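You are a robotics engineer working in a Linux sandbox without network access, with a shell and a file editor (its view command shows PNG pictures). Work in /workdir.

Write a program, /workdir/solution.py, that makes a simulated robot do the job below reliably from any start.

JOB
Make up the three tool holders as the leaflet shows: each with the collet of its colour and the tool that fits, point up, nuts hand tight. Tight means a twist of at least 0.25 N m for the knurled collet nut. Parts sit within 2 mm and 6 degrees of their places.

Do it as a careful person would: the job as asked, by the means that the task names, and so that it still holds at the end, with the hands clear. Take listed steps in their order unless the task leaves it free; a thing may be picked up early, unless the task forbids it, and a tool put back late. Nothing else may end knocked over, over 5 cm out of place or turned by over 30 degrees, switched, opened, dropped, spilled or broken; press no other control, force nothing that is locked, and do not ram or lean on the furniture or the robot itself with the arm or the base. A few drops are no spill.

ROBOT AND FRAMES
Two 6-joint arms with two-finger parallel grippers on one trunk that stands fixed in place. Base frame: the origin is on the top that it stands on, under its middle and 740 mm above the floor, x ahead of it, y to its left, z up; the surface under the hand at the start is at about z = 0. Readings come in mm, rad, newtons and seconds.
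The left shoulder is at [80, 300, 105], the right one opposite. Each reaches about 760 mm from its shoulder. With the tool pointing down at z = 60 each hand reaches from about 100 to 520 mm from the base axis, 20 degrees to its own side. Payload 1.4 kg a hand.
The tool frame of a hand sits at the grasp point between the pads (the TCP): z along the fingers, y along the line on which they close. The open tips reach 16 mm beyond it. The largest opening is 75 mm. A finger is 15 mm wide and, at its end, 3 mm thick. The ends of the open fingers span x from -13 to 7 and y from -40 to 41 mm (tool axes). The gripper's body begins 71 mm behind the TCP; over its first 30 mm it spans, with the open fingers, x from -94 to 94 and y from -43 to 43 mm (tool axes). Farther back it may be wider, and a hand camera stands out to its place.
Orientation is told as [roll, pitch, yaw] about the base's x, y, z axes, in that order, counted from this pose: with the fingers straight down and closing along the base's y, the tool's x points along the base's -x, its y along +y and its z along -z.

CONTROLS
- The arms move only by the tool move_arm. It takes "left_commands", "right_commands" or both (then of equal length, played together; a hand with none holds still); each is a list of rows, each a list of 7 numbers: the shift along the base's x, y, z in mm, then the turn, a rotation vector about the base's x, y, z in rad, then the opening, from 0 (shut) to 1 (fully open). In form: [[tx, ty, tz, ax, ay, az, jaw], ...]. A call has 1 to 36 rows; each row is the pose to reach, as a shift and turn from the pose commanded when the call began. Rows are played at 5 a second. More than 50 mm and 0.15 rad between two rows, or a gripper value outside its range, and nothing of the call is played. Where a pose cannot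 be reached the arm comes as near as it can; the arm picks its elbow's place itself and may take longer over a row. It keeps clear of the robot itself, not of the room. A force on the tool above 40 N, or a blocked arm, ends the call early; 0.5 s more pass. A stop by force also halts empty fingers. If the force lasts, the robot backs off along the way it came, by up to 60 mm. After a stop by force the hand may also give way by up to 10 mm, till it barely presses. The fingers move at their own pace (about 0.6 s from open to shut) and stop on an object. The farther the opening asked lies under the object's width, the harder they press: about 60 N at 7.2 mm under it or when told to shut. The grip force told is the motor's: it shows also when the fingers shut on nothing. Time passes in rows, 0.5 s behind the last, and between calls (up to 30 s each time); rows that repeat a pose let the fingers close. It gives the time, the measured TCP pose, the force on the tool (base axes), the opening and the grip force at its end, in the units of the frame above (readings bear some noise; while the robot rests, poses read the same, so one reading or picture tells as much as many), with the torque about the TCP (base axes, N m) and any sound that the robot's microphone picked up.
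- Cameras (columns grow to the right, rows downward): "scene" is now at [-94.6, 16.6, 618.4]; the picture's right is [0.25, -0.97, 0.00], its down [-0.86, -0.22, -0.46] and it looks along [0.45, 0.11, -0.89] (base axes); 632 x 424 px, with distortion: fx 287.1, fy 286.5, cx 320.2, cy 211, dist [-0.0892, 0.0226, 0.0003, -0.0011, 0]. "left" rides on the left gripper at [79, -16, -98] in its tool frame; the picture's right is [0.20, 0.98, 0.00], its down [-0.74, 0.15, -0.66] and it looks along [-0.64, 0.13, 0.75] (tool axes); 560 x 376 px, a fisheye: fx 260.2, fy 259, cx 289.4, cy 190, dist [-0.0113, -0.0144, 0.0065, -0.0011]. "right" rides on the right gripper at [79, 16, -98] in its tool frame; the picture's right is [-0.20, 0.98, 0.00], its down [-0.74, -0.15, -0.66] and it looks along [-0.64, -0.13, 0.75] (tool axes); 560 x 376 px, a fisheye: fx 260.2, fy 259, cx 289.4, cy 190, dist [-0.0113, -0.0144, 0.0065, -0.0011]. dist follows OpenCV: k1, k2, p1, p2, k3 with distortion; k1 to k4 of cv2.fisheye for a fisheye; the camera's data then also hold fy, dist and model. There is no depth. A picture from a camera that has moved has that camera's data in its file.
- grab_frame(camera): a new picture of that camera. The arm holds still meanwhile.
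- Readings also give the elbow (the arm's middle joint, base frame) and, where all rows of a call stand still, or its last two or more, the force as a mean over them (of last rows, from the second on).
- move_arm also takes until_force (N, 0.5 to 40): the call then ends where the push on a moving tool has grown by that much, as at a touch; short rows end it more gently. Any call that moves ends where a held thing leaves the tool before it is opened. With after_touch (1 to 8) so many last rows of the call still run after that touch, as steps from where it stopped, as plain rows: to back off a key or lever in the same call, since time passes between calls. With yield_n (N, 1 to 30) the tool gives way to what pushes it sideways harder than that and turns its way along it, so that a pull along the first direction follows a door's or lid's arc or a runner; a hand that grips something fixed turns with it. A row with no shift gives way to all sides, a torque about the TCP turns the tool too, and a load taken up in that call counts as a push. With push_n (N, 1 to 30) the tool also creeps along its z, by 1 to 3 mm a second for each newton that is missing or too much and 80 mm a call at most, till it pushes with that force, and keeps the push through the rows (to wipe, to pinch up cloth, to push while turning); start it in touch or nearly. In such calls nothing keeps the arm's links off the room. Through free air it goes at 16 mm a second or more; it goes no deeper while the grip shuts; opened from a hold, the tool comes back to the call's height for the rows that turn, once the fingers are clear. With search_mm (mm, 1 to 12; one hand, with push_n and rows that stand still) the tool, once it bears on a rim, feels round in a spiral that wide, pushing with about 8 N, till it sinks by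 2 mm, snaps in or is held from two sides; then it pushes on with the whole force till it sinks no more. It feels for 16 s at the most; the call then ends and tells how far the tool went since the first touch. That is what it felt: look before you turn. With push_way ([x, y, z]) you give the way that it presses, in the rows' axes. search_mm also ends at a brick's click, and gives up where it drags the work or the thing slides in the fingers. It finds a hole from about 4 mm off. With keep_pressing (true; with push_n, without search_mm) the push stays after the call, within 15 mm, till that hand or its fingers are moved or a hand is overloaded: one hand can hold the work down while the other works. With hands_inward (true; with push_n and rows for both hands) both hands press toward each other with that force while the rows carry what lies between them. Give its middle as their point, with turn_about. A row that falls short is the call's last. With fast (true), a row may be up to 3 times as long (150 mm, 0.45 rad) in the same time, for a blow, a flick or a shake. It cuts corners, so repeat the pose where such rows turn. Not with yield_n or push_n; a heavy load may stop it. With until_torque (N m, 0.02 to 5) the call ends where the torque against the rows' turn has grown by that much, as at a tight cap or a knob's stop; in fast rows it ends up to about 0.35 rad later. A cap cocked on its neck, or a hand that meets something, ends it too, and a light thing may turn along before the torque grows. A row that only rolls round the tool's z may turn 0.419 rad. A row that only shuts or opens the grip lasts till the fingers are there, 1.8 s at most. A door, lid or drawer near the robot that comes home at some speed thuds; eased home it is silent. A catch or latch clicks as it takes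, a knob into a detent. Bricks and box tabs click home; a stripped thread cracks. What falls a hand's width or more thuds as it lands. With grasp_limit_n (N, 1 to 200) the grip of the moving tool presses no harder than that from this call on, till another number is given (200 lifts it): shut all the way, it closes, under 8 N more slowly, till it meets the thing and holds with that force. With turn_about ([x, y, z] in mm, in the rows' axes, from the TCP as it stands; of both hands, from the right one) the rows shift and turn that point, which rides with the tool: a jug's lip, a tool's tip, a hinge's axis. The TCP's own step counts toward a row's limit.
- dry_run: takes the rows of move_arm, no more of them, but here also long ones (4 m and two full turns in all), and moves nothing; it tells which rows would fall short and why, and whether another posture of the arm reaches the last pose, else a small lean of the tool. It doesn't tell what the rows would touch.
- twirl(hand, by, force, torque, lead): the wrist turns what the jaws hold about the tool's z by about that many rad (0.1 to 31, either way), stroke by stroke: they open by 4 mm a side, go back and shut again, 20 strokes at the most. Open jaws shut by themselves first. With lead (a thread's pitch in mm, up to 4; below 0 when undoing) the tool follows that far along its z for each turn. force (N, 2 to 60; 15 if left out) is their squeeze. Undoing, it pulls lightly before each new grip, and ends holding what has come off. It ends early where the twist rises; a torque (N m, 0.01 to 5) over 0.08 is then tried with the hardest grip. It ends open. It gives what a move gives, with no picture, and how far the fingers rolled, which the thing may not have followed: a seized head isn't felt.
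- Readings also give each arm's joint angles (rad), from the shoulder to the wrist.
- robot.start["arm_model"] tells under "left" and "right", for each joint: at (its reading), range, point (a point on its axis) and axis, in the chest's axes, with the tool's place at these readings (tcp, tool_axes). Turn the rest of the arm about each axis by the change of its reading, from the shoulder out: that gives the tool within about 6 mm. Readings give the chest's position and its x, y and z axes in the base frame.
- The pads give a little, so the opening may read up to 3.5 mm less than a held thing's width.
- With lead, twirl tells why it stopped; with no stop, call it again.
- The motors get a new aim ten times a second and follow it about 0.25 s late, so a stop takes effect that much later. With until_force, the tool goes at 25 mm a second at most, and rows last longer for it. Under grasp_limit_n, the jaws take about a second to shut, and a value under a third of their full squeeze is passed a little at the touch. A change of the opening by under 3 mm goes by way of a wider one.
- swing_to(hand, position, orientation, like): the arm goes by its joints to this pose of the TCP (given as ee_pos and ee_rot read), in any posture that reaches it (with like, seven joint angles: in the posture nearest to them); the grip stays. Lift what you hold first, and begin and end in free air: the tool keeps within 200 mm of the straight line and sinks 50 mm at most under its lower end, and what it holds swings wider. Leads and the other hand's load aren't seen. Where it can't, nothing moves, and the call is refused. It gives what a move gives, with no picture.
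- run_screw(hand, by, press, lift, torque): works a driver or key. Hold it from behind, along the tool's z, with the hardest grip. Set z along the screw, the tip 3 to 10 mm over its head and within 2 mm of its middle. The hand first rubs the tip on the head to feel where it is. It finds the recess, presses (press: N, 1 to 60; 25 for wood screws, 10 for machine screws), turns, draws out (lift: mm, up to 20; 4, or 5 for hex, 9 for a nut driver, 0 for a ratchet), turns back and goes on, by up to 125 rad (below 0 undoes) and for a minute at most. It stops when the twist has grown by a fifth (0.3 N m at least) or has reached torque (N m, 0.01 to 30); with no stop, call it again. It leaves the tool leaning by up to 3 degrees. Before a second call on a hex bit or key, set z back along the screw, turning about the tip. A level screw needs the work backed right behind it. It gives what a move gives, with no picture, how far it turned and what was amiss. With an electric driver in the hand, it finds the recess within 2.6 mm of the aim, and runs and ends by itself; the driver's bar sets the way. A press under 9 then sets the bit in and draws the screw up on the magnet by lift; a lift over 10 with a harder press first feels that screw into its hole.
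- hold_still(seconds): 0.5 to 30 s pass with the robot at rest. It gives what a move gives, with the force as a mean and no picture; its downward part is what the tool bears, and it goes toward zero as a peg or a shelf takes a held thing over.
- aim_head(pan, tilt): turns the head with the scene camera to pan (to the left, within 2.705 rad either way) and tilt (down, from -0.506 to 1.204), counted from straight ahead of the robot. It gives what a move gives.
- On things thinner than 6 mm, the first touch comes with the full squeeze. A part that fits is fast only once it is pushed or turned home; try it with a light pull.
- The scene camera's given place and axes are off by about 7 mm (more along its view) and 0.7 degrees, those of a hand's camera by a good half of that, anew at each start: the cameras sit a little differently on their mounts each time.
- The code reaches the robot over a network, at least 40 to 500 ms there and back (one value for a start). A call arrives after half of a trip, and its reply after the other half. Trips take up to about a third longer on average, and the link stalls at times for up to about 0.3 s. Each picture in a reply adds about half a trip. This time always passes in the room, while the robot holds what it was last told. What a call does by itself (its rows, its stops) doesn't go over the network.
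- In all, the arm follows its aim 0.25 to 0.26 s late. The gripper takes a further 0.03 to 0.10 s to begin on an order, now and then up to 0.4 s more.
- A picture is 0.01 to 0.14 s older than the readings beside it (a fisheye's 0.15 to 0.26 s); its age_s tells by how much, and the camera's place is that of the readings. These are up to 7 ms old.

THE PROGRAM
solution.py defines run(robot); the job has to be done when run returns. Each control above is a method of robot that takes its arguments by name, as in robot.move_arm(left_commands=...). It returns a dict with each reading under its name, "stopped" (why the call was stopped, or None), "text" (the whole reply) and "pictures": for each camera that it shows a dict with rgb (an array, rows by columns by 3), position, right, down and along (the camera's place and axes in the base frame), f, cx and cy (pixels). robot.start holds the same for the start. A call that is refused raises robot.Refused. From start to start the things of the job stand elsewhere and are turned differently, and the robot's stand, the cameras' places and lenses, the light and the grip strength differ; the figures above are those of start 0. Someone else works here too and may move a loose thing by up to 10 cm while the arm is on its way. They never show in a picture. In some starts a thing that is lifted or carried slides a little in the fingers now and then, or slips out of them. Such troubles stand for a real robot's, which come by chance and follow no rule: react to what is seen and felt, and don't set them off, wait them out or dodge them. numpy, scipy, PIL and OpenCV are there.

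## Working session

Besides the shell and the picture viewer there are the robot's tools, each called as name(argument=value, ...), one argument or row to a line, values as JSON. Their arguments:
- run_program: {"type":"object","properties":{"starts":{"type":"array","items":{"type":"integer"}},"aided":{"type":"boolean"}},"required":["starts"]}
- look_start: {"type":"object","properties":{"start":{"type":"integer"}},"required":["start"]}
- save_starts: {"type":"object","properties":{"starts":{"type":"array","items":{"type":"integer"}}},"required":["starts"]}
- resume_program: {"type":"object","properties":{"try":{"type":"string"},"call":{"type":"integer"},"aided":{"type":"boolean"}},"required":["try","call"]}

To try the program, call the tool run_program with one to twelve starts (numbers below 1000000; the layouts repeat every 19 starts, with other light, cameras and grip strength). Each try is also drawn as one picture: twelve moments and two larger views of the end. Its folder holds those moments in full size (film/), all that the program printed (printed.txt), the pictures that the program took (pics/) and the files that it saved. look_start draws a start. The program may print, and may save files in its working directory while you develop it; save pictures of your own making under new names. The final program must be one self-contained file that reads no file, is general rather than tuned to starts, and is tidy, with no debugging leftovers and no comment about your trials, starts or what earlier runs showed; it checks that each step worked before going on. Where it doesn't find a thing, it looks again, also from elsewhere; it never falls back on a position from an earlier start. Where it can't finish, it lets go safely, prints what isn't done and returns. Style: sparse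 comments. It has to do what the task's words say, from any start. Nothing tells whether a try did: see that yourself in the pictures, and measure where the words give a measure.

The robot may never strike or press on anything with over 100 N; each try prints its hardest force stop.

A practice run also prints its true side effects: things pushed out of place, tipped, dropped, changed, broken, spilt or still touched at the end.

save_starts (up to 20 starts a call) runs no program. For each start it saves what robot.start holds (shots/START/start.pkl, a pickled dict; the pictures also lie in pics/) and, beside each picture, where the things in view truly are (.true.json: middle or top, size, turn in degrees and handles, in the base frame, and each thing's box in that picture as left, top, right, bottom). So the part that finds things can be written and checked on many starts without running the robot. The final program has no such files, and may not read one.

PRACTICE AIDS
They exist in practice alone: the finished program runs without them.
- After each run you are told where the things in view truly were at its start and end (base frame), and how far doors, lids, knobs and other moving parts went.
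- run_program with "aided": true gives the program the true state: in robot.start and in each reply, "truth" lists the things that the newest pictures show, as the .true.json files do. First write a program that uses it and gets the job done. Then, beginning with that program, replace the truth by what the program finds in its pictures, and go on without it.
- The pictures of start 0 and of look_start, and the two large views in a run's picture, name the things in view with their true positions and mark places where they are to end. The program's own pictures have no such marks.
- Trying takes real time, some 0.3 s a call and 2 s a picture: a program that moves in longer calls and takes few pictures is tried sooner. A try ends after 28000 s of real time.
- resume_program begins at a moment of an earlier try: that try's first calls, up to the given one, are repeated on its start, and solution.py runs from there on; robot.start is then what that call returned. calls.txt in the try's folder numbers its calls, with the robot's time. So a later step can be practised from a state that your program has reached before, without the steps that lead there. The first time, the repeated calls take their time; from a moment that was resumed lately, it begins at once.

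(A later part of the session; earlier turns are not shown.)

```bash
cd /workdir; cat src/a_base.py src/b_vision.py src/c_models.py
```

```text
"""Makes up three collet holders: collets first, then tools, then nuts, hand tight."""
from contextlib import suppress
from functools import cache, cached_property
from itertools import combinations, compress, permutations, product

import cv2
import numpy as np
from scipy.ndimage import maximum_filter
from scipy.optimize import linear_sum_assignment
from scipy.spatial.transform import Rotation

UP = np.array([0., 0., 1.])
DOWN = np.diag([-1., 1., -1.])
SPINS = np.radians(np.arange(-180, 180, 12))
HANDS = ('left', 'right')
COLOURS = ('red', 'yellow', 'blue')


def unit(v):
    v = np.asarray(v, float)
    return v / (np.linalg.norm(v, axis=-1, keepdims=True) + 1e-12)


def norm(v):
    return np.linalg.norm(v, axis=-1)


def rot(v):
    return cv2.Rodrigues(np.array(v, float))[0]


def rotvec(R):
    return Rotation.from_matrix(R).as_rotvec()


def angle(a, b):
    return float(np.arccos(np.clip(unit(a) @ unit(b), -1, 1)))


def swing(a, b):
    """Rotation vector that takes direction a to direction b."""
    return unit(np.cross(a, b)) * angle(a, b)


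def wrap(a):
    return (a + np.pi) % (2 * np.pi) - np.pi


def heading(a):
    return np.array([np.cos(a), np.sin(a), 0.])


class Pose:
    def __init__(self, p=(0, 0, 0), R=np.eye(3)):
        self.p, self.R = np.array(p, float), np.array(R, float)

    def __call__(self, X):
        return np.asarray(X, float) @ self.R.T + self.p

    def __matmul__(self, other):
        return Pose(self(other.p), self.R @ other.R)

    @property
    def z(self):
        return self.R[:, 2]

    def inv(self):
        return Pose(-self.p @ self.R, self.R.T)

    def local(self, X):
        return (np.asarray(X, float) - self.p) @ self.R

    def moved(self, shift=(0, 0, 0), turn=(0, 0, 0), about=None):
        R = rot(turn)
        about = self.p if about is None else about
        return Pose(about + R @ (self.p - about) + shift, R @ self.R)

    def to(self, other):
        return other.p - self.p, rotvec(other.R @ self.R.T)


def axis_pose(p, axis):
    axis = unit(axis)
    side = unit(np.cross(axis, (1, 0, 0) if abs(axis[0]) < .8 else (0, 1, 0)))
    return Pose(p, np.array([np.cross(side, axis), side, axis]).T)


class Picture:
    """A camera frame with its lens; `given` is the camera pose that came with it."""

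    def __init__(self, data):
        self.rgb = np.asarray(data['rgb'], np.float32)
        u, _, vt = np.linalg.svd(np.array([data['right'], data['down'], data['along']], float).T)
        self.given = self.pose = Pose(data['position'], u @ vt)
        self.f = np.array([data['f'], data.get('fy', data['f'])])
        self.c = np.array([data['cx'], data['cy']])
        self.k = np.r_[data.get('dist', ()), np.zeros(5)]
        self.fisheye = data.get('model') == 'fisheye'
        h, w = self.rgb.shape[:2]
        self.free = np.zeros((h, w), np.uint8)
        self.free[2:-2, 2:-2] = 1
        if self.fisheye:
            v, u = np.mgrid[:h, :w]
            self.free[np.hypot(u - self.c[0], v - self.c[1]) > 1.05 * self.f[0]] = 0
        self.tone = np.sqrt(self.rgb + 6)

    def lens(self, X):
        k = self.k
        if self.fisheye:
            r = np.hypot(X[..., 0], X[..., 1]) + 1e-9
            t = np.arctan2(r, X[..., 2])
            s = np.minimum(t, 1.5) ** 2
            d = t * (1 + s * (k[0] + s * (k[1] + s * (k[2] + s * k[3]))))
            return X[..., :2] * (d / r)[..., None] * self.f + self.c
        z = np.maximum(X[..., 2], 1.)
        x, y = X[..., 0] / z, X[..., 1] / z
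        s = np.minimum(x * x + y * y, 4.)
        g = 1 + s * (k[0] + s * (k[1] + s * k[4]))
        return np.stack([x * g + 2 * k[2] * x * y + k[3] * (s + 2 * x * x),
                         y * g + 2 * k[3] * x * y + k[2] * (s + 2 * y * y)], -1) * self.f + self.c

    def project(self, X):
        return self.lens(self.pose.local(X))

    def rays(self, uv):
        """Directions in the camera's own axes."""
        uv = np.asarray(uv, float)
        m = (uv - self.c) / self.f
        for _ in range(8):
            if self.fisheye:
                t = norm(m)[..., None]
                X = np.concatenate([unit(m) * np.sin(t), np.cos(t)], -1)
            else:
                X = np.concatenate([m, np.ones_like(m[..., :1])], -1)
            m = m + (uv - self.lens(100 * X)) / self.f
        return unit(X)

    def on_plane(self, uv, z):
        d = self.rays(uv) @ self.pose.R.T
        return self.pose.p + d * ((z - self.pose.p[2]) / np.minimum(d[..., 2:], -1e-3))

    def apart(self, a, b):
        """Distance between two points across the line of sight."""
        return angle(a - self.pose.p, b - self.pose.p) * norm(a - self.pose.p)

    def shows(self, uv):
        return sample(self.free, uv, cv2.INTER_NEAREST) > 0

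    @cached_property
    def slopes(self):
        tone = cv2.GaussianBlur(self.tone, (0, 0), 1.1)
        return [cv2.Sobel(tone, cv2.CV_32F, *d) / 4 * self.free[..., None] for d in ((1, 0), (0, 1))]

    @cached_property
    def tints(self):
        """Maps from 0 to 1 of the colours that matter, all measured against the bench top."""
        uv = self.project(grid(self.pose.p + (350 * np.eye(3)[0] if not self.fisheye else 0), 300, 12))
        log = np.log(self.rgb + 8)
        bench = sample(log, uv)[self.shows(uv)]
        log = log - np.median(bench if len(bench) > 50 else log[self.free > 0], 0)
        light, warm, cool = log.mean(2), log[..., 0] - log[..., 1], log[..., 2] - log[..., 1]
        dull = ramp(warm, .55, .42) * ramp(np.abs(cool), .3, .2)
        return dict(red=ramp(warm, .45, .7) * ramp(cool, -.35, -.2),
                    yellow=ramp(cool, -.22, -.42) * ramp(warm, .1, .2) * ramp(warm, .9, .7),
                    blue=ramp(cool, .26, .38) * ramp(warm, .12, 0),
                    pale=ramp(light + 2 * warm, .35, .65) * ramp(light, -.1, .1) * dull,
                    steel=ramp(warm + cool + .15 * light, .05, .13) * dull,
                    dark=ramp(3 * (warm + cool) - .8 * light, .42, .68) * ramp(light, .3, .15) * dull,
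                    bench=ramp(np.abs(warm) + np.abs(cool), .16, .08) * ramp(np.abs(light + .15), .75, .55))


def ramp(x, zero, one):
    return np.clip((x - zero) / (one - zero), 0, 1)


def grid(centre, half, step):
    x, y = (np.arange(-h, h + 1e-6, step) for h in np.broadcast_to(half, 2))
    return np.stack(np.meshgrid(x + centre[0], y + centre[1], [0.]), -1)[:, :, 0]


def fill(mask, uv, value=1):
    hull = cv2.convexHull(np.round(8 * np.clip(uv.reshape(-1, 2), -3000, 3000)).astype(np.int32))
    return cv2.fillConvexPoly(mask, hull, value, shift=3)


def grown(mask, by):
    return cv2.dilate(mask.astype(np.uint8), cv2.getStructuringElement(cv2.MORPH_ELLIPSE, (2 * by + 1,) * 2)) > 0


def sample(image, uv, how=cv2.INTER_LINEAR):
    uv = np.asarray(uv)
    flat = np.clip(uv.reshape(-1, 2), -9, 9000).astype(np.float32)
    n = len(flat)
    grid = np.zeros((n // 512 + 1, 512, 2), np.float32)
    grid.reshape(-1, 2)[:n] = flat
    out = cv2.remap(image, grid, None, how, borderMode=cv2.BORDER_REPLICATE)
    return out.reshape(-1, *image.shape[2:])[:n].reshape(uv.shape[:-1] + image.shape[2:])


class Edges:
    """Points on a model's edges, with their tangents and the number of the edge."""

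    def __init__(self, X, T, tag=0):
        self.X = np.asarray(X, float).reshape(-1, 3)
        self.T = np.broadcast_to(T, self.X.shape)
        self.tag = np.broadcast_to(tag, len(self.X))

    def __len__(self):
        return len(self.X)

    def __getitem__(self, keep):
        return Edges(self.X[keep], self.T[keep], self.tag[keep])

    def placed(self, pose):
        return Edges(pose(self.X), self.T @ pose.R.T, self.tag)

    @staticmethod
    def join(parts):
        parts = [Edges([], UP), *parts]
        return Edges(*(np.concatenate([getattr(e, a) for e in parts]) for a in ('X', 'T', 'tag')))

    @staticmethod
    def line(a, b, step, tag=0):
        a, b = np.array(a, float), np.array(b, float)
        n = max(1, int(norm(b - a) / step))
        return Edges(a + (b - a) * (np.arange(n)[:, None] + .5) / n, unit(b - a), tag)

    @staticmethod
    def circle(centre, r, step, tag=0):
        t = np.linspace(0, 2 * np.pi, max(8, int(2 * np.pi * r / step)), endpoint=False)
        c, s = np.cos(t), np.sin(t)
        return Edges(np.c_[r * c, r * s, 0 * t] + centre, np.c_[-s, c, 0 * t], tag)


class Lathe:
    """A turned part: its (radius, height) profile, and the circles and flanks that show as edges."""

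    def __init__(self, profile, circles, flanks):
        self.profile, self.circles, self.flanks = np.array(profile, float), circles, flanks
        self.radius, self.height = self.profile.max(0)
        pairs = np.c_[self.profile[:-1], self.profile[1:]]
        self.cones = pairs[pairs[:, 3] > pairs[:, 1]]

    def edges(self, pose, eye, pixels=2.5):
        e = pose.local(eye)
        step = pixels * norm(e - UP * self.height / 2) / 260
        parts = [Edges.circle(UP * z, r, step, i) for i, (r, z) in enumerate(self.circles)]
        for i, (r0, z0, r1, z1) in enumerate(self.flanks, len(parts)):
            c = (r0 - (r1 - r0) / (z1 - z0) * (z0 - e[2])) / (norm(e[:2]) + 1e-6)
            for side in (-1, 1) if abs(c) < 1 else ():
                out = heading(np.arctan2(e[1], e[0]) + side * np.arccos(c))
                parts.append(Edges.line(*[r0 * out + z0 * UP, r1 * out + z1 * UP][::side], step, i))
        edges = Edges.join(parts).placed(pose)
        return edges[~self.hides(pose, eye, edges.X)]

    def hides(self, pose, eye, X, grow=-.35):
        X = pose.local(X)
        D = pose.local(eye) - X
        r0, z0, r1, z1 = self.cones.T[:, :, None]
        slope = (r1 - r0) / (z1 - z0)
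        dz = np.where(np.abs(D[:, 2]) < 1e-6, 1e-6, D[:, 2])
        ta, tb = (z0 - grow - X[:, 2]) / dz, (z1 + grow - X[:, 2]) / dz
        lo, hi = np.maximum(np.minimum(ta, tb), 0), np.minimum(np.maximum(ta, tb), 1)
        r, dr = r0 + slope * (X[:, 2] - z0) + grow, slope * dz
        a = (D[:, :2] ** 2).sum(1) - dr ** 2
        b = (D[:, :2] * X[:, :2]).sum(1) - r * dr
        c = (X[:, :2] ** 2).sum(1) - r ** 2
        nearest = np.clip(-b / np.maximum(a, 1e-9), lo, hi)
        depth = np.min([(a * t + 2 * b) * t + c for t in (lo, hi, nearest)], 0)
        return ((lo < hi) & (depth < 0)).any(0)

    def distance(self, pose, X):
        X = pose.local(X)
        r0, z0, r1, z1 = self.cones.T[:, :, None]
        out, over = norm(X[:, :2]) - np.maximum(r0, r1), np.maximum(z0 - X[:, 2], X[:, 2] - z1)
        return (np.hypot(np.maximum(out, 0), np.maximum(over, 0)) + np.minimum(np.maximum(out, over), 0)).min(0)

    def pieces(self):
        """Convex pieces, each as a cloud of points."""
        ring = Edges.circle(0 * UP, 1, .35).X
        return [np.r_[ring * r0 + UP * z0, ring * r1 + UP * z1] for r0, z0, r1, z1 in self.cones]


class Prism:
    """A convex (x, z) section, counter-clockwise, drawn out to both sides along y."""

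    def __init__(self, section, half, holes=()):
        self.section, self.half, self.holes = np.array(section, float), half, holes
        run = unit(np.roll(self.section, -1, 0) - self.section)
        self.normals = np.r_[np.c_[run[:, 1], 0 * run[:, 0], -run[:, 0]], [(0, 1, 0), (0, -1, 0)]]
        self.offsets = np.r_[(self.normals[:-2, ::2] * self.section).sum(1), half, half]
        self.radius, self.height = np.hypot(half, np.abs(self.section[:, 0]).max()), self.section[:, 1].max()

    def edges(self, pose, eye):
        step = norm(eye - pose.p) / 90
        ends = [[(x, y, z) for x, z in self.section] for y in (-self.half, self.half)]
        parts = [Edges.line(a, b, step, 0) for a, b in zip(*ends)]
        parts += [Edges.line(end[i], end[i - 1], step, 1) for end in ends for i in range(len(end))]
        parts += [Edges.circle((0, y, self.height), r, .7 * step, 2) for y, r in self.holes]
        edges = Edges.join(parts).placed(pose)
        return edges[~self.hides(pose, eye, edges.X)]

    def hides(self, pose, eye, X, grow=-.35):
        start = pose.local(X) @ self.normals.T - self.offsets - grow
        rate = pose.local(eye) @ self.normals.T - self.offsets - grow - start
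        t = -start / np.where(np.abs(rate) < 1e-9, 1e-9, rate)
        return np.where(rate < 0, t, 0).max(1).clip(0) < np.where(rate >= 0, t, 1).min(1).clip(None, 1)

    def distance(self, pose, X):
        d = pose.local(X) @ self.normals.T - self.offsets
        a, b = d[:, :-2].max(1), d[:, -2:].max(1)
        return np.hypot(np.maximum(a, 0), np.maximum(b, 0)) + np.minimum(np.maximum(a, b), 0)

    def pieces(self):
        cuts = np.linspace(-self.half, self.half, 7)
        return [np.array([(x, y, z) for x, z in self.section for y in pair]) for pair in zip(cuts, cuts[1:])]


def box(width, length, height, holes=()):
    x = width / 2
    return Prism([(-x, 0), (x, 0), (x, height), (-x, height)], length / 2, holes)


def screen(pic, edges):
    """Pixels and normals of edges that are given in the camera's axes."""
    uv = pic.lens(edges.X)
    t = unit(pic.lens(edges.X + .2 * edges.T) - uv)
    return uv, np.c_[t[:, 1], -t[:, 0]]


def contrast(pic, uv, normal, offsets):
    """Change of tone across an edge at each offset along its normal."""
    along = np.c_[-normal[:, 1], normal[:, 0]]
    at = uv[:, None] + normal[:, None] * offsets[None, :, None]
    total = 0
    for side in (-.7, .7):
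        base = at + side * along[:, None]
        total = total + sample(pic.tone, base + .6 * normal[:, None]) - sample(pic.tone, base - .6 * normal[:, None])
    return total / 2


def strength(change):
    grey = change @ np.float32([.3, .55, .15])
    return np.sqrt(grey ** 2 + .7 * ((change - grey[..., None]) ** 2).sum(-1))


def snap(pic, uv, normal, reach):
    """Offset of the likeliest image edge along each normal, and the trust in it."""
    offsets = np.arange(-int(2 * reach) - 1, int(2 * reach) + 2) * .5
    s = strength(contrast(pic, uv, normal, offsets))
    peak = (s[:, 1:-1] >= s[:, :-2]) & (s[:, 1:-1] > s[:, 2:])
    merit = peak * np.minimum(s[:, 1:-1], 1.5 + .2 * s[:, 1:-1]) * np.exp(-(offsets[1:-1] / reach) ** 2)
    i, j = np.arange(len(uv)), merit.argmax(1) + 1
    a, b, c = s[i, j - 1], s[i, j], s[i, j + 1]
    found = offsets[j] + np.clip(.25 * (c - a) / np.maximum(2 * b - a - c, 1e-6), -.25, .25)
    return found, np.clip((b - .15) / .6, 0, 1) * peak.any(1)


class Fit:
    """Slides a model onto a picture's edges.

    `place(x)` gives the model's pose in the camera's axes for parameters x that are scaled to
    a prior of 0 +- 1; `outline(x)` gives its visible edges in the model's own axes.
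    """

    def __init__(self, pic, place, outline, x, reaches):
        self.x = x = np.array(x, float)
        self.score, self.count, self.info = 0., 0, np.zeros((len(x), len(x)))
        self.edges, self.hits = Edges.join([]), np.zeros(0)
        for reach in reaches:
            edges = outline(x)
            uv, normal = screen(pic, edges.placed(place(x)))
            keep = pic.shows(uv)
            if keep.sum() < 12:
                return
            edges, uv, normal = edges[keep], uv[keep], normal[keep]
            miss, trust = snap(pic, uv, normal, reach)
            J = np.array([((pic.lens(place(x + d)(edges.X)) - uv) * normal).sum(1)
                          for d in 1e-3 * np.eye(len(x))]).T / 1e-3
            step = np.zeros(len(x))
            for spread in (reach, reach / 2, reach / 3.5, reach / 3.5):
                w = trust / (1 + ((miss - J @ step) / spread) ** 2) ** 2
                self.info = J.T @ (J * w[:, None])
                step = np.linalg.solve(self.info + np.eye(len(x)), J.T @ (w * miss) - x)
            self.x = x = x + step
        self.edges, self.miss, self.trust = edges, miss - J @ step, trust
        self.hits = trust * np.exp(-(self.miss / .8) ** 2)
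        self.score, self.count = self.hits.mean(), self.hits.sum()

    def share(self, *tags):
        """The score of some of the edges alone."""
        chosen = np.isin(self.edges.tag, tags)
        return self.hits[chosen].sum() / (chosen.sum() + 1)


def seeds(pic, place, edges, n, most):
    """Parameters within the prior that lay the edges well on the picture, by a coarse search."""
    uv, normal = screen(pic, edges.placed(place(np.zeros(n))))
    keep = np.flatnonzero(pic.shows(uv))
    keep = keep[::len(keep) // 200 + 1]
    if len(keep) < 12:
        return [np.zeros(n)]
    X, uv, normal = edges.X[keep], uv[keep], normal[keep].astype(np.float32)
    J = np.array([pic.lens(place(d)(X)) - uv for d in 1e-3 * np.eye(n)]) / 1e-3
    ways, pixels, _ = np.linalg.svd((J * normal).sum(-1) / np.sqrt(len(X)), full_matrices=False)
    counts = np.minimum(2.2 * pixels[:3], (22, 22, 7)).astype(int)
    steps = np.stack(np.meshgrid(*(np.arange(-c, c + 1) * 2.5 / (c + .5) for c in counts)), -1)
    x = steps @ ways[:, :3].T
    at = uv + np.tensordot(x, J, 1)
    (sx, sy), nx, ny = (sample(slope, at) for slope in pic.slopes), normal[:, :1], normal[:, 1:]
    merit = np.clip(strength(sx * nx + sy * ny) - 1.5 * strength(sy * nx - sx * ny), 0, .8).sum(-1)
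    merit = merit * (1 - .01 * norm(steps) ** 2)
    top = (merit == maximum_filter(merit, 3)) & (merit >= .75 * merit.max())
    return list(x[top][np.argsort(-merit[top])[:most]])


def best_fit(pic, place, outline, n, most=3, reaches=(3, 2.5, 2, 1.5, 1.5)):
    starts = seeds(pic, place, outline(np.zeros(n)), n, most)
    return max((Fit(pic, place, outline, x, reaches) for x in starts), key=lambda fit: fit.count - .5 * fit.x @ fit.x)


HOLDER = Lathe([(28.7, 12), (28.7, 43), (23, 45), (23, 49.5), (19, 53), (19, 55), (23, 58.7), (23, 63.7),
                (15.8, 63.7), (15.8, 99), (15, 100.1)],
               [(15, 100.1), (12.4, 100.1), (15.8, 86.8), (15.8, 76.9), (15.8, 63.7), (23, 63.7), (23, 58.7),
                (23, 49.5), (28.7, 43), (28.7, 12)],
               [(15.8, 64, 15.8, 99), (28.7, 13, 28.7, 42)])
NUT = Lathe([(20.8, 0), (20.8, 17.7), (18.6, 22)], [(20.8, 1.2), (21, 17.7), (18.6, 22), (10.1, 22), (16.3, 0)],
            [(20.7, 1, 20.7, 17)])
SHANKS = dict(red=(4., 66.), yellow=(5., 74.), blue=(6., 83.))
COLLETS = {c: Lathe([(9.3, 0), (12.1, 23), (12.8, 24.5), (12.8, 25.5), (12.8, 30), (10.4, 30), (10.4, 34)],
                    [(9.2, .8), (12.6, 25.8), (12.8, 30), (10.3, 33.8), (r + .4, 34)],
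                    [(12.7, 25, 12.7, 30), (9.6, 1, 12, 23)])
           for c, (r, _) in SHANKS.items()}


def tool_shape(r, h, pointed):
    tip = (.3, h) if pointed else (r, h)
    neck = h - 4.3 if pointed else h - .3
    return Lathe([(r - .9, 0), (r, 1.3), (r, 46), (r, neck), tip], [(r - .9, 0), tip][:2 - pointed],
                 [(r, neck, *tip)] * pointed + [(r, 1.3, r, 12), (r, 12, r, 46), (r - .2, 46, r - .2, neck)])


TOOLS = {c: tool_shape(r - .45, h, c == 'yellow') for c, (r, h) in SHANKS.items()}
# Heights of a part's lower end: where it meets the opening that takes it, and where it comes to rest.
MOUTHS = dict(collet=100., tool=111., nut=100.)
SEATS = dict(collet=77., tool=77., nut=95.)
NUT_HOME, THREAD_LEAD = 89., 1.5 / (2 * np.pi)
PLATE = box(80, 320, 12)
LUG = box(16, 18, 42)
COLLET_BLOCK = box(55.5, 169.5, 18, [(y, 12) for y in (-56, 0, 56)])
TOOL_BLOCK = box(55.5, 169.5, 26)
TOOL_SLOTS = [np.array([0., y, 4.]) for y in (-56, 0, 56)]
LEVELS = (0, PLATE.height, COLLET_BLOCK.height, TOOL_BLOCK.height)
LEAFLET = Prism([(0, 0), (193, 0), (141, 265)], 210)
POST_FOOT = Lathe([(58, 0), (58, 15), (44, 15), (44, 50)], [], [])
POST = Lathe([(44, 0), (44, 330)], [], [])
MAST = Lathe([(60, 0), (60, 370)], [], [])
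ARM_FOOT = Lathe([(42, 0), (42, 150)], [], [])
ARM_PLATE = box(84, 204, 3)
# Sections of a finger in the tool frame: z, near x, far x, inner y, outer y.
FINGER = np.array([(16, 7.2, -4.7, 0, 2.8), (-9.7, 7.1, -26.1, .7, 7.4), (-20, 7.4, -36.1, 1.6, 11.2),
                   (-35, 7.4, -48.3, 2.2, 17.5), (-48, 6.8, -62, 3, 23.4), (-55, 6.8, -75, 3, 24),
                   (-68, 6.8, -75, 3, 24)])


def finger_corners(gap):
    z, near, far, inner, outer = FINGER.T
    return np.array([np.stack([np.c_[x, side * (y + gap / 2), z] for x, y in
                               ((near, inner), (near, outer), (far, outer), (far, inner))], 1) for side in (-1, 1)])


def gripper_mask(pic, mount, gap):
    mask = np.zeros_like(pic.free)
    for uv in pic.lens(mount.local(finger_corners(gap))):
        for i in range(len(uv) - 1):
            fill(mask, uv[i:i + 2])
    for y in np.linspace(-1, .75, 8) * (gap / 2 + 26):
        body = [(x, y + dy, z) for x in (8, -95) for dy in (0, gap / 8 + 7) for z in (-59, -130)]
        fill(mask, pic.lens(mount.local(body)))
    return mask


def finger_edges(pic, mount, gap):
    parts = []
    for c in finger_corners(gap):
        parts += [Edges.line(c[i, j], c[i + 1, j], 1.5) for j, n in ((0, 1), (1, 4), (3, 2)) for i in range(n)]
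        parts += [Edges.line(c[0, 0], c[0, 3], 1), Edges.line(c[0, 0], c[0, 1], .4)[2:-2]]
    edges = Edges.join(parts)
    uv, normal = screen(pic, edges.placed(mount.inv()))
    mask = gripper_mask(pic, mount, gap)
    return edges[sample(mask, uv + 2 * normal, cv2.INTER_NEAREST) != sample(mask, uv - 2 * normal, cv2.INTER_NEAREST)]


def holder_poses(fixture):
    return [fixture @ Pose((0, y, 0)) for y in (100, 0, -100)]


def fixture_edges(fixture, eye):
    step = norm(eye - fixture.p) / 80
    corners = np.array([(1, 1, 1), (-1, 1, 1), (-1, -1, 1), (1, -1, 1)])
    plate = corners * (39.6, 158.8, 12)
    parts = [Edges.line(plate[i], plate[i - 1], step, 20) for i in range(4)]
    parts += [Edges.circle(c, 5.9, .7 * step, 21) for c in corners * (26.9, 146.9, 12.4)]
    parts = [Edges.join(parts).placed(fixture)]
    label = [Edges.line(UP * 18.5 - 28.9 * heading(a), UP * 36.9 - 28.9 * heading(a), .7 * step, 22)
             for a in (-.58, .58)]
    label += [e[e.X[:, 0] < -24.5] for e in (Edges.circle(UP * z, 28.9, .7 * step, 22) for z in (18.5, 36.9))]
    for pose in holder_poses(fixture):
        parts += [HOLDER.edges(pose, eye, 3), Edges.join(label).placed(pose)]
    edges = Edges.join(parts)
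    for pose in holder_poses(fixture):
        edges = edges[~HOLDER.hides(pose, eye, edges.X)]
    return edges
```

```bash
cd /workdir; cat src/d_chain.py src/e_arm.py src/g_plan.py
```

```text
@cache
def hand_balls(gap, camera_y):
    balls = []
    for z in (14.5, 8, 1, -7, -16, -26, -37, -48, -60):
        near, far, inner, outer = (np.interp(-z, -FINGER[:, 0], FINGER[:, i]) for i in (1, 2, 3, 4))
        r = (outer - inner) / 2
        for x in np.linspace(near - r, far + r, int((near - far) / (r + 4)) + 1):
            balls += [(x, side * (gap / 2 + inner + r), z, 1.25 * r) for side in (-1, 1)]
    wide = max(gap / 2 + 6, 25)
    balls += [(x, y, -80, 18) for x in (-11, -35, -60, -84) for y in np.linspace(-wide, wide, 5)]
    balls += [(-44, 0, -125, 42), (-84, 0, -166, 46), (80, camera_y, -100, 24)]
    balls += [(x, camera_y, z, 14) for x, z in ((55, -113), (35, -122), (15, -131))]
    return np.array(balls, float)


class Chain:
    """An arm's geometry, and a running estimate of how the real hand differs from its readings.

    Joints: yaw, shoulder, elbow, wrist pitch, wrist side, roll.
    Errors: six joint zeros, shift and tilt of the base, sag of four joints, the camera's mount.
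    """

    SPREAD = np.r_[np.radians([1, 1, 1, 3, 3, 3]), 14, 14, 8, np.radians([.3, .6, .2, .2, .25, .2]),
                   3, 3, 3, np.radians([.35] * 3)]
    LEVERS = np.array([400, 400, 350, 220, 170, 90])
    PLAY = np.radians([.15, .06, .06, .1, .12, .15])

    def __init__(self, model, chest):
        used = [0, 1, 3, 4, 5, 6]
        point, axis = np.array(model['point'])[used] + chest, np.array(model['axis'])[used]
        tool = Pose(np.array(model['tcp']) + chest, Rotation.from_matrix(np.array(model['tool_axes']).T).as_matrix())
        wrist = point[5] + axis[5] * ((point[4] - point[5]) @ axis[5])
        self.base = np.r_[point[0, :2], point[1, 2]]
        self.wrist = tool.local(wrist)
        self.links = norm(np.diff([self.base, *point[1:4], wrist], axis=0))
        out = unit((wrist - self.base) * (1, 1, 0))
        sign = np.sign((axis * [UP, *[np.cross(UP, out)] * 3, out, -tool.z]).sum(1))
        spans = np.array(model['range'])[used] - np.array(model['at'])[used, None]
        self.limits = np.sort(self.joints(tool)[:, None] + sign[:, None] * spans)
        self.error = np.zeros(21)
        self.error[13:15] = np.radians([.5, .3])
        self.info = np.diag(self.SPREAD ** -2.)
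        self.given_mount, self.trim, self.side = None, Pose(), np.sign(self.base[1])

    def joints(self, pose):
        offset, upper, fore, hand = self.links
        w = pose(self.wrist) - self.base
        yaw = np.arctan2(w[1], w[0])
        R = rot(-yaw * UP) @ pose.R @ DOWN
        pitch, side, roll = np.arctan2(R[0, 2], R[2, 2]), -np.arcsin(np.clip(R[1, 2], -1, 1)), np.arctan2(*R[1, :2])
        r, z = np.hypot(w[0], w[1]) - offset + hand * np.sin(pitch), w[2] + hand * np.cos(pitch)
        elbow = np.arccos(np.clip((r * r + z * z - upper ** 2 - fore ** 2) / (2 * upper * fore), -1, 1))
        shoulder = np.arctan2(r, z) - np.arctan2(fore * np.sin(elbow), upper + fore * np.cos(elbow))
        return np.array([yaw, shoulder, elbow, pitch + np.pi / 2 - shoulder - elbow, side, roll])

    def skeleton(self, q):
        """Shoulder, elbow, wrist pitch joint and wrist centre."""
        lean = np.array([np.pi / 2, q[1], q[1] + q[2], q[1] + q[2] + q[3] + np.pi / 2])
        steps = self.links[:, None] * (np.sin(lean)[:, None] * heading(q[0]) + np.cos(lean)[:, None] * UP)
        return self.base + np.cumsum(steps, 0)

    def pose(self, q):
        R = rot(q[0] * UP) @ rot((0, q[1] + q[2] + q[3] - np.pi / 2, 0)) @ rot((q[4], 0, 0)) @ rot(q[5] * UP) @ DOWN
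        return Pose(self.skeleton(q)[3] - R @ self.wrist, R)

    def bias(self, q, error):
        weight = self.pose(q)((-35, 0, -100))
        arms = weight - self.skeleton(q)
        levers = np.r_[arms[:3] @ heading(q[0]), -arms[3] @ heading(q[0] + np.pi / 2)] / 100
        return error[:6] + np.r_[0, error[11:15] * (levers - (3, 2.5, 0, 0)), 0]

    def footing(self, error):
        return self.trim @ Pose().moved(error[6:9], (*error[9:11], 0), self.base)

    def mount(self, error=None):
        error = self.error if error is None else error
        return self.given_mount.moved(error[15:18], error[18:21])

    def real(self, q, error=None):
        error = self.error if error is None else error
        return self.footing(error) @ self.pose(q + self.bias(q, error))

    def solve(self, real):
        """Motor angles that bring the real hand to a pose."""
        q = self.joints(self.footing(self.error).inv() @ real)
        return q - self.bias(q - self.error[:6], self.error)

    def slack(self, q):
        """How far the joints stay from their ends, and the elbow from being stretched."""
        return min((q - self.limits[:, 0]).min(), (self.limits[:, 1] - q).min(), (q[2] - .3) / 2)

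    def body(self, q, gap):
        """Centres and radii of balls that cover the hand and the arm."""
        balls = hand_balls(round(gap), -16 * self.side)
        joints = self.footing(self.error)(self.skeleton(q))
        links = np.concatenate([np.linspace(joints[i], joints[i + 1], n)[1:] for i, n in enumerate((7, 7, 3))])[1:]
        return np.r_[self.real(q)(balls[:, :3]), links], np.r_[balls[:, 3], np.full(len(links), 50)]

    def leeway(self, q, gap):
        """How far the hand stays from where the robot would refuse to come nearer to itself."""
        balls = hand_balls(round(gap), -16 * self.side)
        X = self.pose(q)(balls[:, :3])
        shoulder, elbow = self.skeleton(q)[:2]
        upper = np.clip((X - shoulder) @ unit(elbow - shoulder), 0, self.links[1])[:, None] * unit(elbow - shoulder)
        foot = np.abs(X - np.where(X[:, 1:2] * self.side > 0, (1, 1, 0), (1, -1, 0)) * self.base)
        apart = [norm(X - shoulder) - 49, norm(X - shoulder - upper) - 32,
                 norm(np.maximum(foot - (0, 0, 85), 0)) - 49, norm(np.maximum(foot - (30, 88, 55), 0)) - 12]
        return (apart - balls[:, 3]).min()

    def learn(self, residual, covariance):
        before, weight = self.error, np.linalg.inv(covariance)
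        for _ in range(2):
            r = residual(self.error)
            J = np.array([(residual(self.error + d) - r) for d in np.diag(1e-3 * self.SPREAD)]).T / (1e-3 * self.SPREAD)
            info = self.info + J.T @ weight @ J
            self.error = self.error - np.linalg.solve(info, J.T @ weight @ r + self.info @ (self.error - before))
        self.info = info

    def camera_doubt(self, q):
        """Covariances of the camera's pose: from play in the joints, and from the errors' estimate."""
        camera = self.real(q) @ self.mount()
        play = np.array([np.r_[camera.to(self.real(q + d) @ self.mount())] for d in np.diag(self.PLAY)])
        J = np.array([np.r_[camera.to(self.real(q, self.error + d) @ self.mount(self.error + d))]
                      for d in np.diag(1e-3 * self.SPREAD)]).T / (1e-3 * self.SPREAD)
        return play.T @ play + np.diag([.4] * 3 + [.0015] * 3) ** 2, J @ np.linalg.solve(self.info, J.T)


class Trouble(Exception):
    """A step did not work out and has to be tried again."""


class DeadEnd(Trouble):
    """Trying the step again right now would not help."""


class Arm(Chain):
    """Moves one hand. `aim` is the pose last commanded, in the terms of the readings."""

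    OPENING = 75.
    FRICTION = np.array([(-5, -9, -16, -7, -4, -4), (5, 9, 6, 7, 4, 4)]) / 1000
    BACKLASH = np.array([1.5, 0, 0, 0, .5, .7]) / 1000

    def __init__(self, robot, name):
        start = robot.start
        super().__init__(start['arm_model'][name], np.array(start['chest position']))
        self.robot, self.name, self.q = robot, name, np.zeros(6)
        self.note(start)
        self.aim, self.jaw = self.reading, 1.
        self.held, self.hold, self.views, self.shunned = None, None, 0, []
        self.lead, self.rest = self.FRICTION.copy(), self.q

    def note(self, reply):
        self.reply = reply
        get = lambda key: np.array(reply[f'{self.name}_{key}'], float)
        self.reading = Pose(get('ee_pos'), Rotation.from_euler('xyz', get('ee_rot')).as_matrix() @ DOWN)
        self.track(self.reading)
        self.gap, self.force, self.torque = float(get('finger_gap')), get('wrist_force'), get('ft_torque')

    def track(self, reading):
        motors = self.joints(reading)
        self.q = np.clip(self.q, motors - self.BACKLASH, motors + self.BACKLASH)

    @property
    def tool(self):
        return self.real(self.q)

    @property
    def load(self):
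        return self.tool @ self.hold

    def play(self, path, gap=None, **options):
        """Runs through motor angles, one set a row; tells whether the torque asked for ended it."""
        if gap is not None:
            self.jaw = float(np.clip(gap / self.OPENING, 0, 1))
        path = self.paced(path[:1], 40) + path[1:]
        for i in range(0, len(path), 36):
            poses = [self.pose(q) for q in path[i:i + 36]]
            rows = [np.r_[(*self.aim.to(p), self.jaw)].tolist() for p in poses]
            try:
                self.note(self.robot.move_arm(**{self.name + '_commands': rows}, **options))
            except self.robot.Refused as refusal:
                raise Trouble(f'a move was refused: {refusal}')
            stopped = self.reply['stopped'] or ('out of reach' if 'out of reach' in self.reply['text'] else None)
            self.aim = self.reading if stopped else poses[-1]
            if self.held:
                self.held.pose = self.load
                if self.gap < self.held.shape.radius:
                    self.held.lose()
                    self.held = None
                    raise Trouble('it slipped out of the fingers')
            if stopped and 'torque' in stopped and 'until_torque' in options:
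                return True
            if stopped:
                raise Trouble(stopped)
        return False

    def paced(self, path, step):
        """Rows through the given motor angles, each of which moves the hand by about `step` mm at most."""
        path = np.array([self.joints(self.aim), *path])
        poses = [self.pose(q) for q in path]
        moves = [a.to(b) for a, b in zip(poses, poses[1:])]
        time = np.cumsum([0] + [max(norm(shift) / step, norm(turn) / .12, 1e-6) for shift, turn in moves])
        rows = np.linspace(0, time[-1], int(time[-1]) + 2)[1:]
        return list(np.array([np.interp(rows, time, joint) for joint in path.T]).T)

    def straight(self, start, end, step):
        shift, turn = start.to(end)
        count = int(max(norm(shift) / step, norm(turn) / .1)) + 1
        return [self.solve(start.moved(shift * i / count, turn * i / count)) for i in range(1, count + 1)]

    def follow(self, path, gap=None, free=True, **options):
        """Plays a path with each joint led on by as much as friction holds it back."""
        command, at = self.joints(self.aim), self.q
        way, rows = np.full(6, -1), []
        for q in path:
            busy = np.abs(q - at) * self.LEVERS > .2
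            way, at = np.where(busy, q > at, way), np.where(busy, q, at)
            command = np.where(busy, q + self.lead[way, range(6)], command)
            rows.append(command)
        stopped = self.play(rows, gap, **options)
        if free and not stopped:
            moved = np.flatnonzero(way >= 0)
            self.lead[way[moved], moved] = np.clip(command - self.q, -.05, .05)[moved]
        return stopped

    def go(self, pose, step=12, **options):
        return self.follow(self.straight(self.tool, pose, step), **options)

    def settle(self, pose, within=.4, step=12):
        """Moves until the lower end of what is held, or else the grasp point, is where it should be."""
        point = self.hold.p if self.held else np.zeros(3)
        for attempt in range(9):
            self.go(pose, step)
            if norm((self.tool(point) - pose(point)) * (1, 1, .4)) < within * (1 + attempt / 8):
                break

    def lower(self, aim, start, floor, step, push=15):
        """Lowers what is held through the poses `aim(height)`; tells whether it got there without being held up."""
        for height in np.linspace(start, floor, max(round((start - floor) / step), 1) + 1)[1:]:
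            before = self.load.p[2]
            self.go(aim(height), 2.7, free=False)
            LOG and print('  sank', self.load.p - (aim(0) @ self.hold).p, self.force)  #D
            if self.force[2] > push or self.load.p[2] > max(height + 5.5, before - .45 * step):
                return False
        return True

    def grip(self, gap, **options):
        self.play([self.joints(self.aim)] * 2, gap, **options)

    def spans(self, part, hold):
        return abs(self.gap + 1.25 - part.span(hold)) < (1 if part.kind == 'tool' else 2.8)

    def picture(self):
        pic = Picture(self.robot.grab_frame(camera=self.name)['pictures'][self.name])
        if self.given_mount is None:
            self.given_mount = self.reading.inv() @ pic.given
        self.track(pic.given @ self.given_mount.inv())
        if self.held is None:
            self.find_mount(pic)
        pic.free[grown(gripper_mask(pic, self.mount(), self.gap), 3)] = 0
        pic.pose = self.tool @ self.mount()
        return pic

    def find_mount(self, pic):
        """Reads the camera's place on the hand from where the fingers show."""
        known = np.linalg.inv(self.info)[16, 16] < .5 ** 2
        start, scale = self.error[15:], self.SPREAD[15:]
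        mount = lambda x: self.given_mount.moved(*(start + x * scale).reshape(2, 3))
        edges = finger_edges(pic, self.mount(), self.gap)
        view, outline = lambda x: mount(x).inv(), lambda x: edges
        fit = (Fit(pic, view, outline, np.zeros(6), (3, 2, 1.5)) if known else
               best_fit(pic, view, outline, 6, 5, (6, 5, 4, 3, 2, 1.5)))
        if fit.score > .6:
            covariance = np.linalg.inv(fit.info / 2 + .01 * np.eye(6)) + .1 ** 2 * np.eye(6)
            self.learn(lambda error: (error[15:] - start) / scale - fit.x, covariance)


TILTS = (.2, 0, .35, .5, -.2, .65, -.4, .8, .72, -.55, 1.)


def stance(arm, yaw, radius, height, pitch=0.):
    place = arm.base * (1, 1, 0) + radius * heading(yaw) + height * UP
    return arm.solve(Pose(place, rot(yaw * UP) @ rot((0, -pitch, 0)) @ DOWN))


def hold_of(part, tilt, depth=20):
    """Pose of a part in the tool frame, when the fingers meet its axis at an angle and pass it by `depth` at most."""
    R = DOWN @ rot((0, tilt, 0))
    pad = np.array([-3., 0, 4] if part.kind == 'nut' else [-1., 0, 8])
    beyond, _, along = (([(7.2, 0, 16), (-4.7, 0, 16)] - pad) @ R).T
    height = dict(nut=3.5, collet=17, tool=part.shape.height - 29)[part.kind] - along.min()
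    if abs(tilt) > 2:
        height = part.shape.height - 3.5 - along.max()
    excess = max((beyond * np.sign(tilt)).max() - depth, 0)
    return Pose(pad + R @ (excess * np.sign(tilt), 0, -height), R)


def holds(part, start, end):
    """Ways to hold a part from one pose to another, each with its cost."""
    before, after = angle(start.z, UP), angle(end.z, UP)
    if before + after < .5:
        return [(hold_of(part, tilt), 2 * (tilt - .15) ** 2) for tilt in TILTS]
    tilts = [(sign * ((before + after) / 2 + more), 4 * more ** 2)
             for more in (0, .06, -.06, .12, .22, -.3, .35, .5) for sign in (1, -1)]
    ways = [(hold_of(part, tilt, part.shape.radius - 1), cost) for tilt, cost in tilts]
    if abs(before - after) < .5 and part.kind != 'tool':
        ways += [(hold_of(part, sign * (before + more), 4.5), 1)
                 for more in (0, .3, -.3, .55, -.55) for sign in (1, -1)]
        endwise = [DOWN @ rot((sign * np.pi / 2, 0, 0)) for sign in (1, -1)]
        ways += [(Pose((-1, 0, 9) - R[:, 2] * part.shape.height / 2, R), .5) for R in endwise]
    return ways


def hand_at(place, spin, hold):
    return place @ Pose(R=rot(spin * UP)) @ hold.inv()


class Room:
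    """The free space of one arm, while the other one is at rest. The hand stays high until the tools are found."""

    def __init__(self, scene, arm, gap, skip=()):
        self.arm, self.gap = arm, gap
        self.things = scene.things(scene.feet[arm], arm.held, *skip) + [Thing('mast', MAST, Pose((-130, 0, 280)))]
        self.centres = np.array([t.pose(UP * t.shape.height / 2) for t in self.things])
        self.sizes = np.array([np.hypot(t.shape.radius, t.shape.height / 2) for t in self.things])
        other, = (a for a in scene.arms if a is not arm)
        self.other = other.body(other.rest, other.gap)
        self.load, self.floor = np.zeros((0, 4)), 0 if scene.tool_block.pose else 95

    def at(self, q):
        """Least distance to anything; the fingertips may come nearer than the rest."""
        X, r = self.arm.body(q, self.gap)
        r = r + np.clip(.7 * (r - 6), 0, np.where(r < 20, 9, 5))
        least = min(self.arm.leeway(q, self.gap), 4 * (X[:, 2] - r - self.floor * (r < 55)).min())
        X, r = np.r_[X, self.arm.real(q)(self.load[:, :3])], np.r_[r, self.load[:, 3]]
        least = min(least, (norm(X[:, None] - self.other[0]) - r[:, None] - self.other[1]).min() - 20, 60)
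        bounds = (norm(X[:, None] - self.centres) - r[:, None]).min(0) - self.sizes
        for i in np.argsort(bounds):
            if bounds[i] < least:
                thing = self.things[i]
                least = min(least, (thing.shape.distance(thing.pose, X) - r).min())
        return least

    def cost(self, poses):
        """How awkward it is to take these poses one after another; infinite if the arm can't."""
        qs = []
        if abs(poses[0].R[2, 1]) > .6:
            return np.inf
        for pose in poses:
            qs.append(self.arm.solve(pose))
            if self.arm.slack(qs[-1]) < .04 or abs(qs[-1][4]) > 1.2:
                return np.inf
        room = min(map(self.at, qs))
        if room < 1:
            return np.inf
        slack, side, roll = min(map(self.arm.slack, qs)), *np.abs(qs).max(0)[4:]
        failed = sum(2 * ramp(norm(turn), .8, 0) for shift, turn in map(poses[0].to, self.arm.shunned)
                     if norm(shift) < 20)
        return 3 * ramp(room, 20, 0) ** 2 + 1.5 * ramp(slack, .2, .04) ** 2 + .5 * side ** 2 + .1 * roll ** 2 + failed

    def hidden(self, point, eye, grow):
        near = norm(np.cross(self.centres - eye, unit(point - eye))) < self.sizes + grow
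        return any(t.shape.distance(t.pose, [point])[0] > grow + 2 and t.shape.hides(t.pose, eye, [point], grow)[0]
                   for t in compress(self.things, near))

    def vantage(self, point, distance, dislike, margin):
        """Motor angles from which the hand's camera has a good view of a point."""
        arm, options = self.arm, []
        for spin, pitch, aside, far in product(SPINS, (-.3, 0, .2, .45, .7), (-.5, 0, .5), (.85, 1, 1.25, 1.6, 2.2)):
            R = rot(spin * UP) @ rot((0, -pitch, 0)) @ DOWN
            eye = point - far * distance * R @ unit((-.39, aside, .92))
            q = arm.solve(Pose(eye - R @ (79, 0, -98), R))
            if arm.slack(q) > .04 and abs(q[4]) < 1.1:
                cost = 2 * abs(np.log(far)) + 3 * abs(aside) + (pitch < 0) + .2 * q[4] ** 2 + .05 * q[5] ** 2
                options.append((cost + dislike(q, eye), q, eye))
        for _, q, eye in sorted(options, key=lambda option: option[0]):
            if self.at(q) > margin and not self.hidden(point, eye, 13):
                return q
        raise Trouble('there is no place to look from')

    def route(self, start, end, margin):
        """Motor angles along a free way between two postures; a load is kept upright if it can be."""
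        arm = self.arm

        def upright(q):
            pose = arm.real(q)
            return arm.solve(pose.moved(turn=swing((pose @ arm.hold).z, UP)))

        manners = [(np.copy, margin, 300), (np.copy, margin / 2, 600)]
        if arm.held:
            shape = arm.held.shape
            heights = np.linspace(min(shape.radius, 11), shape.height - min(shape.radius, 11), 6)
            self.load = np.c_[arm.hold(heights[:, None] * UP), np.full(6, 1.1 * shape.radius)]
            if max(angle((arm.real(q) @ arm.hold).z, UP) for q in (start, end)) < .12:
                manners.insert(0, (upright, .8 * margin, 200))
        for manner in manners:
            if path := self.connect(start, end, *manner):
                return path
        raise Trouble('there is no free way for the arm')

    def connect(self, start, end, posture, margin, tries):
        arm, ends = self.arm, [(q, self.at(q) - 2) for q in (start, end)]
        span = lambda a, b: norm((b - a) * arm.LEVERS)
        steps = lambda a, b: np.linspace(a, b, int(span(a, b) / 18) + 2)[1:]
        slack = min(.02, arm.slack(start) - .01)

        def allowed(q):
            return arm.slack(q) > slack and self.at(q) > min(margin, *(room + .12 * span(q, e) for e, room in ends))

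        free = lambda a, b: all(allowed(posture(q)) for q in [*steps(a, b)[::-4], *steps(a, b)])
        chance, high = np.random.default_rng(0), stance(arm, 0, 250, 260, .75)
        trees, whole = ([[start]], [[end]]), [start, end] if free(start, end) else None
        for i in range(tries):
            if whole:
                return [posture(q) for a, b in zip(whole, whole[1:]) for q in steps(a, b)][:-1] + [end]
            mine, theirs = trees[i % 2], trees[1 - i % 2]
            path = mine[0 if i < 12 else chance.integers(len(mine))]
            q = path[-1] + (high - path[-1]) * (0, 1, 1, 1, 1, 1) * ((i // 2 + 1) / 6 if i < 12 else chance.random())
            q = posture(q + chance.normal(size=6) * (.3, .25, .3, .3, .2, .6) * (i >= 12) * chance.random())
            if free(path[-1], q):
                mine.append(path + [q])
                for back in sorted(theirs, key=lambda back: span(back[-1], q))[:3]:
                    if not whole and free(q, back[-1]):
                        whole = (mine[-1] + back[::-1])[::-1 if i % 2 else 1]
```

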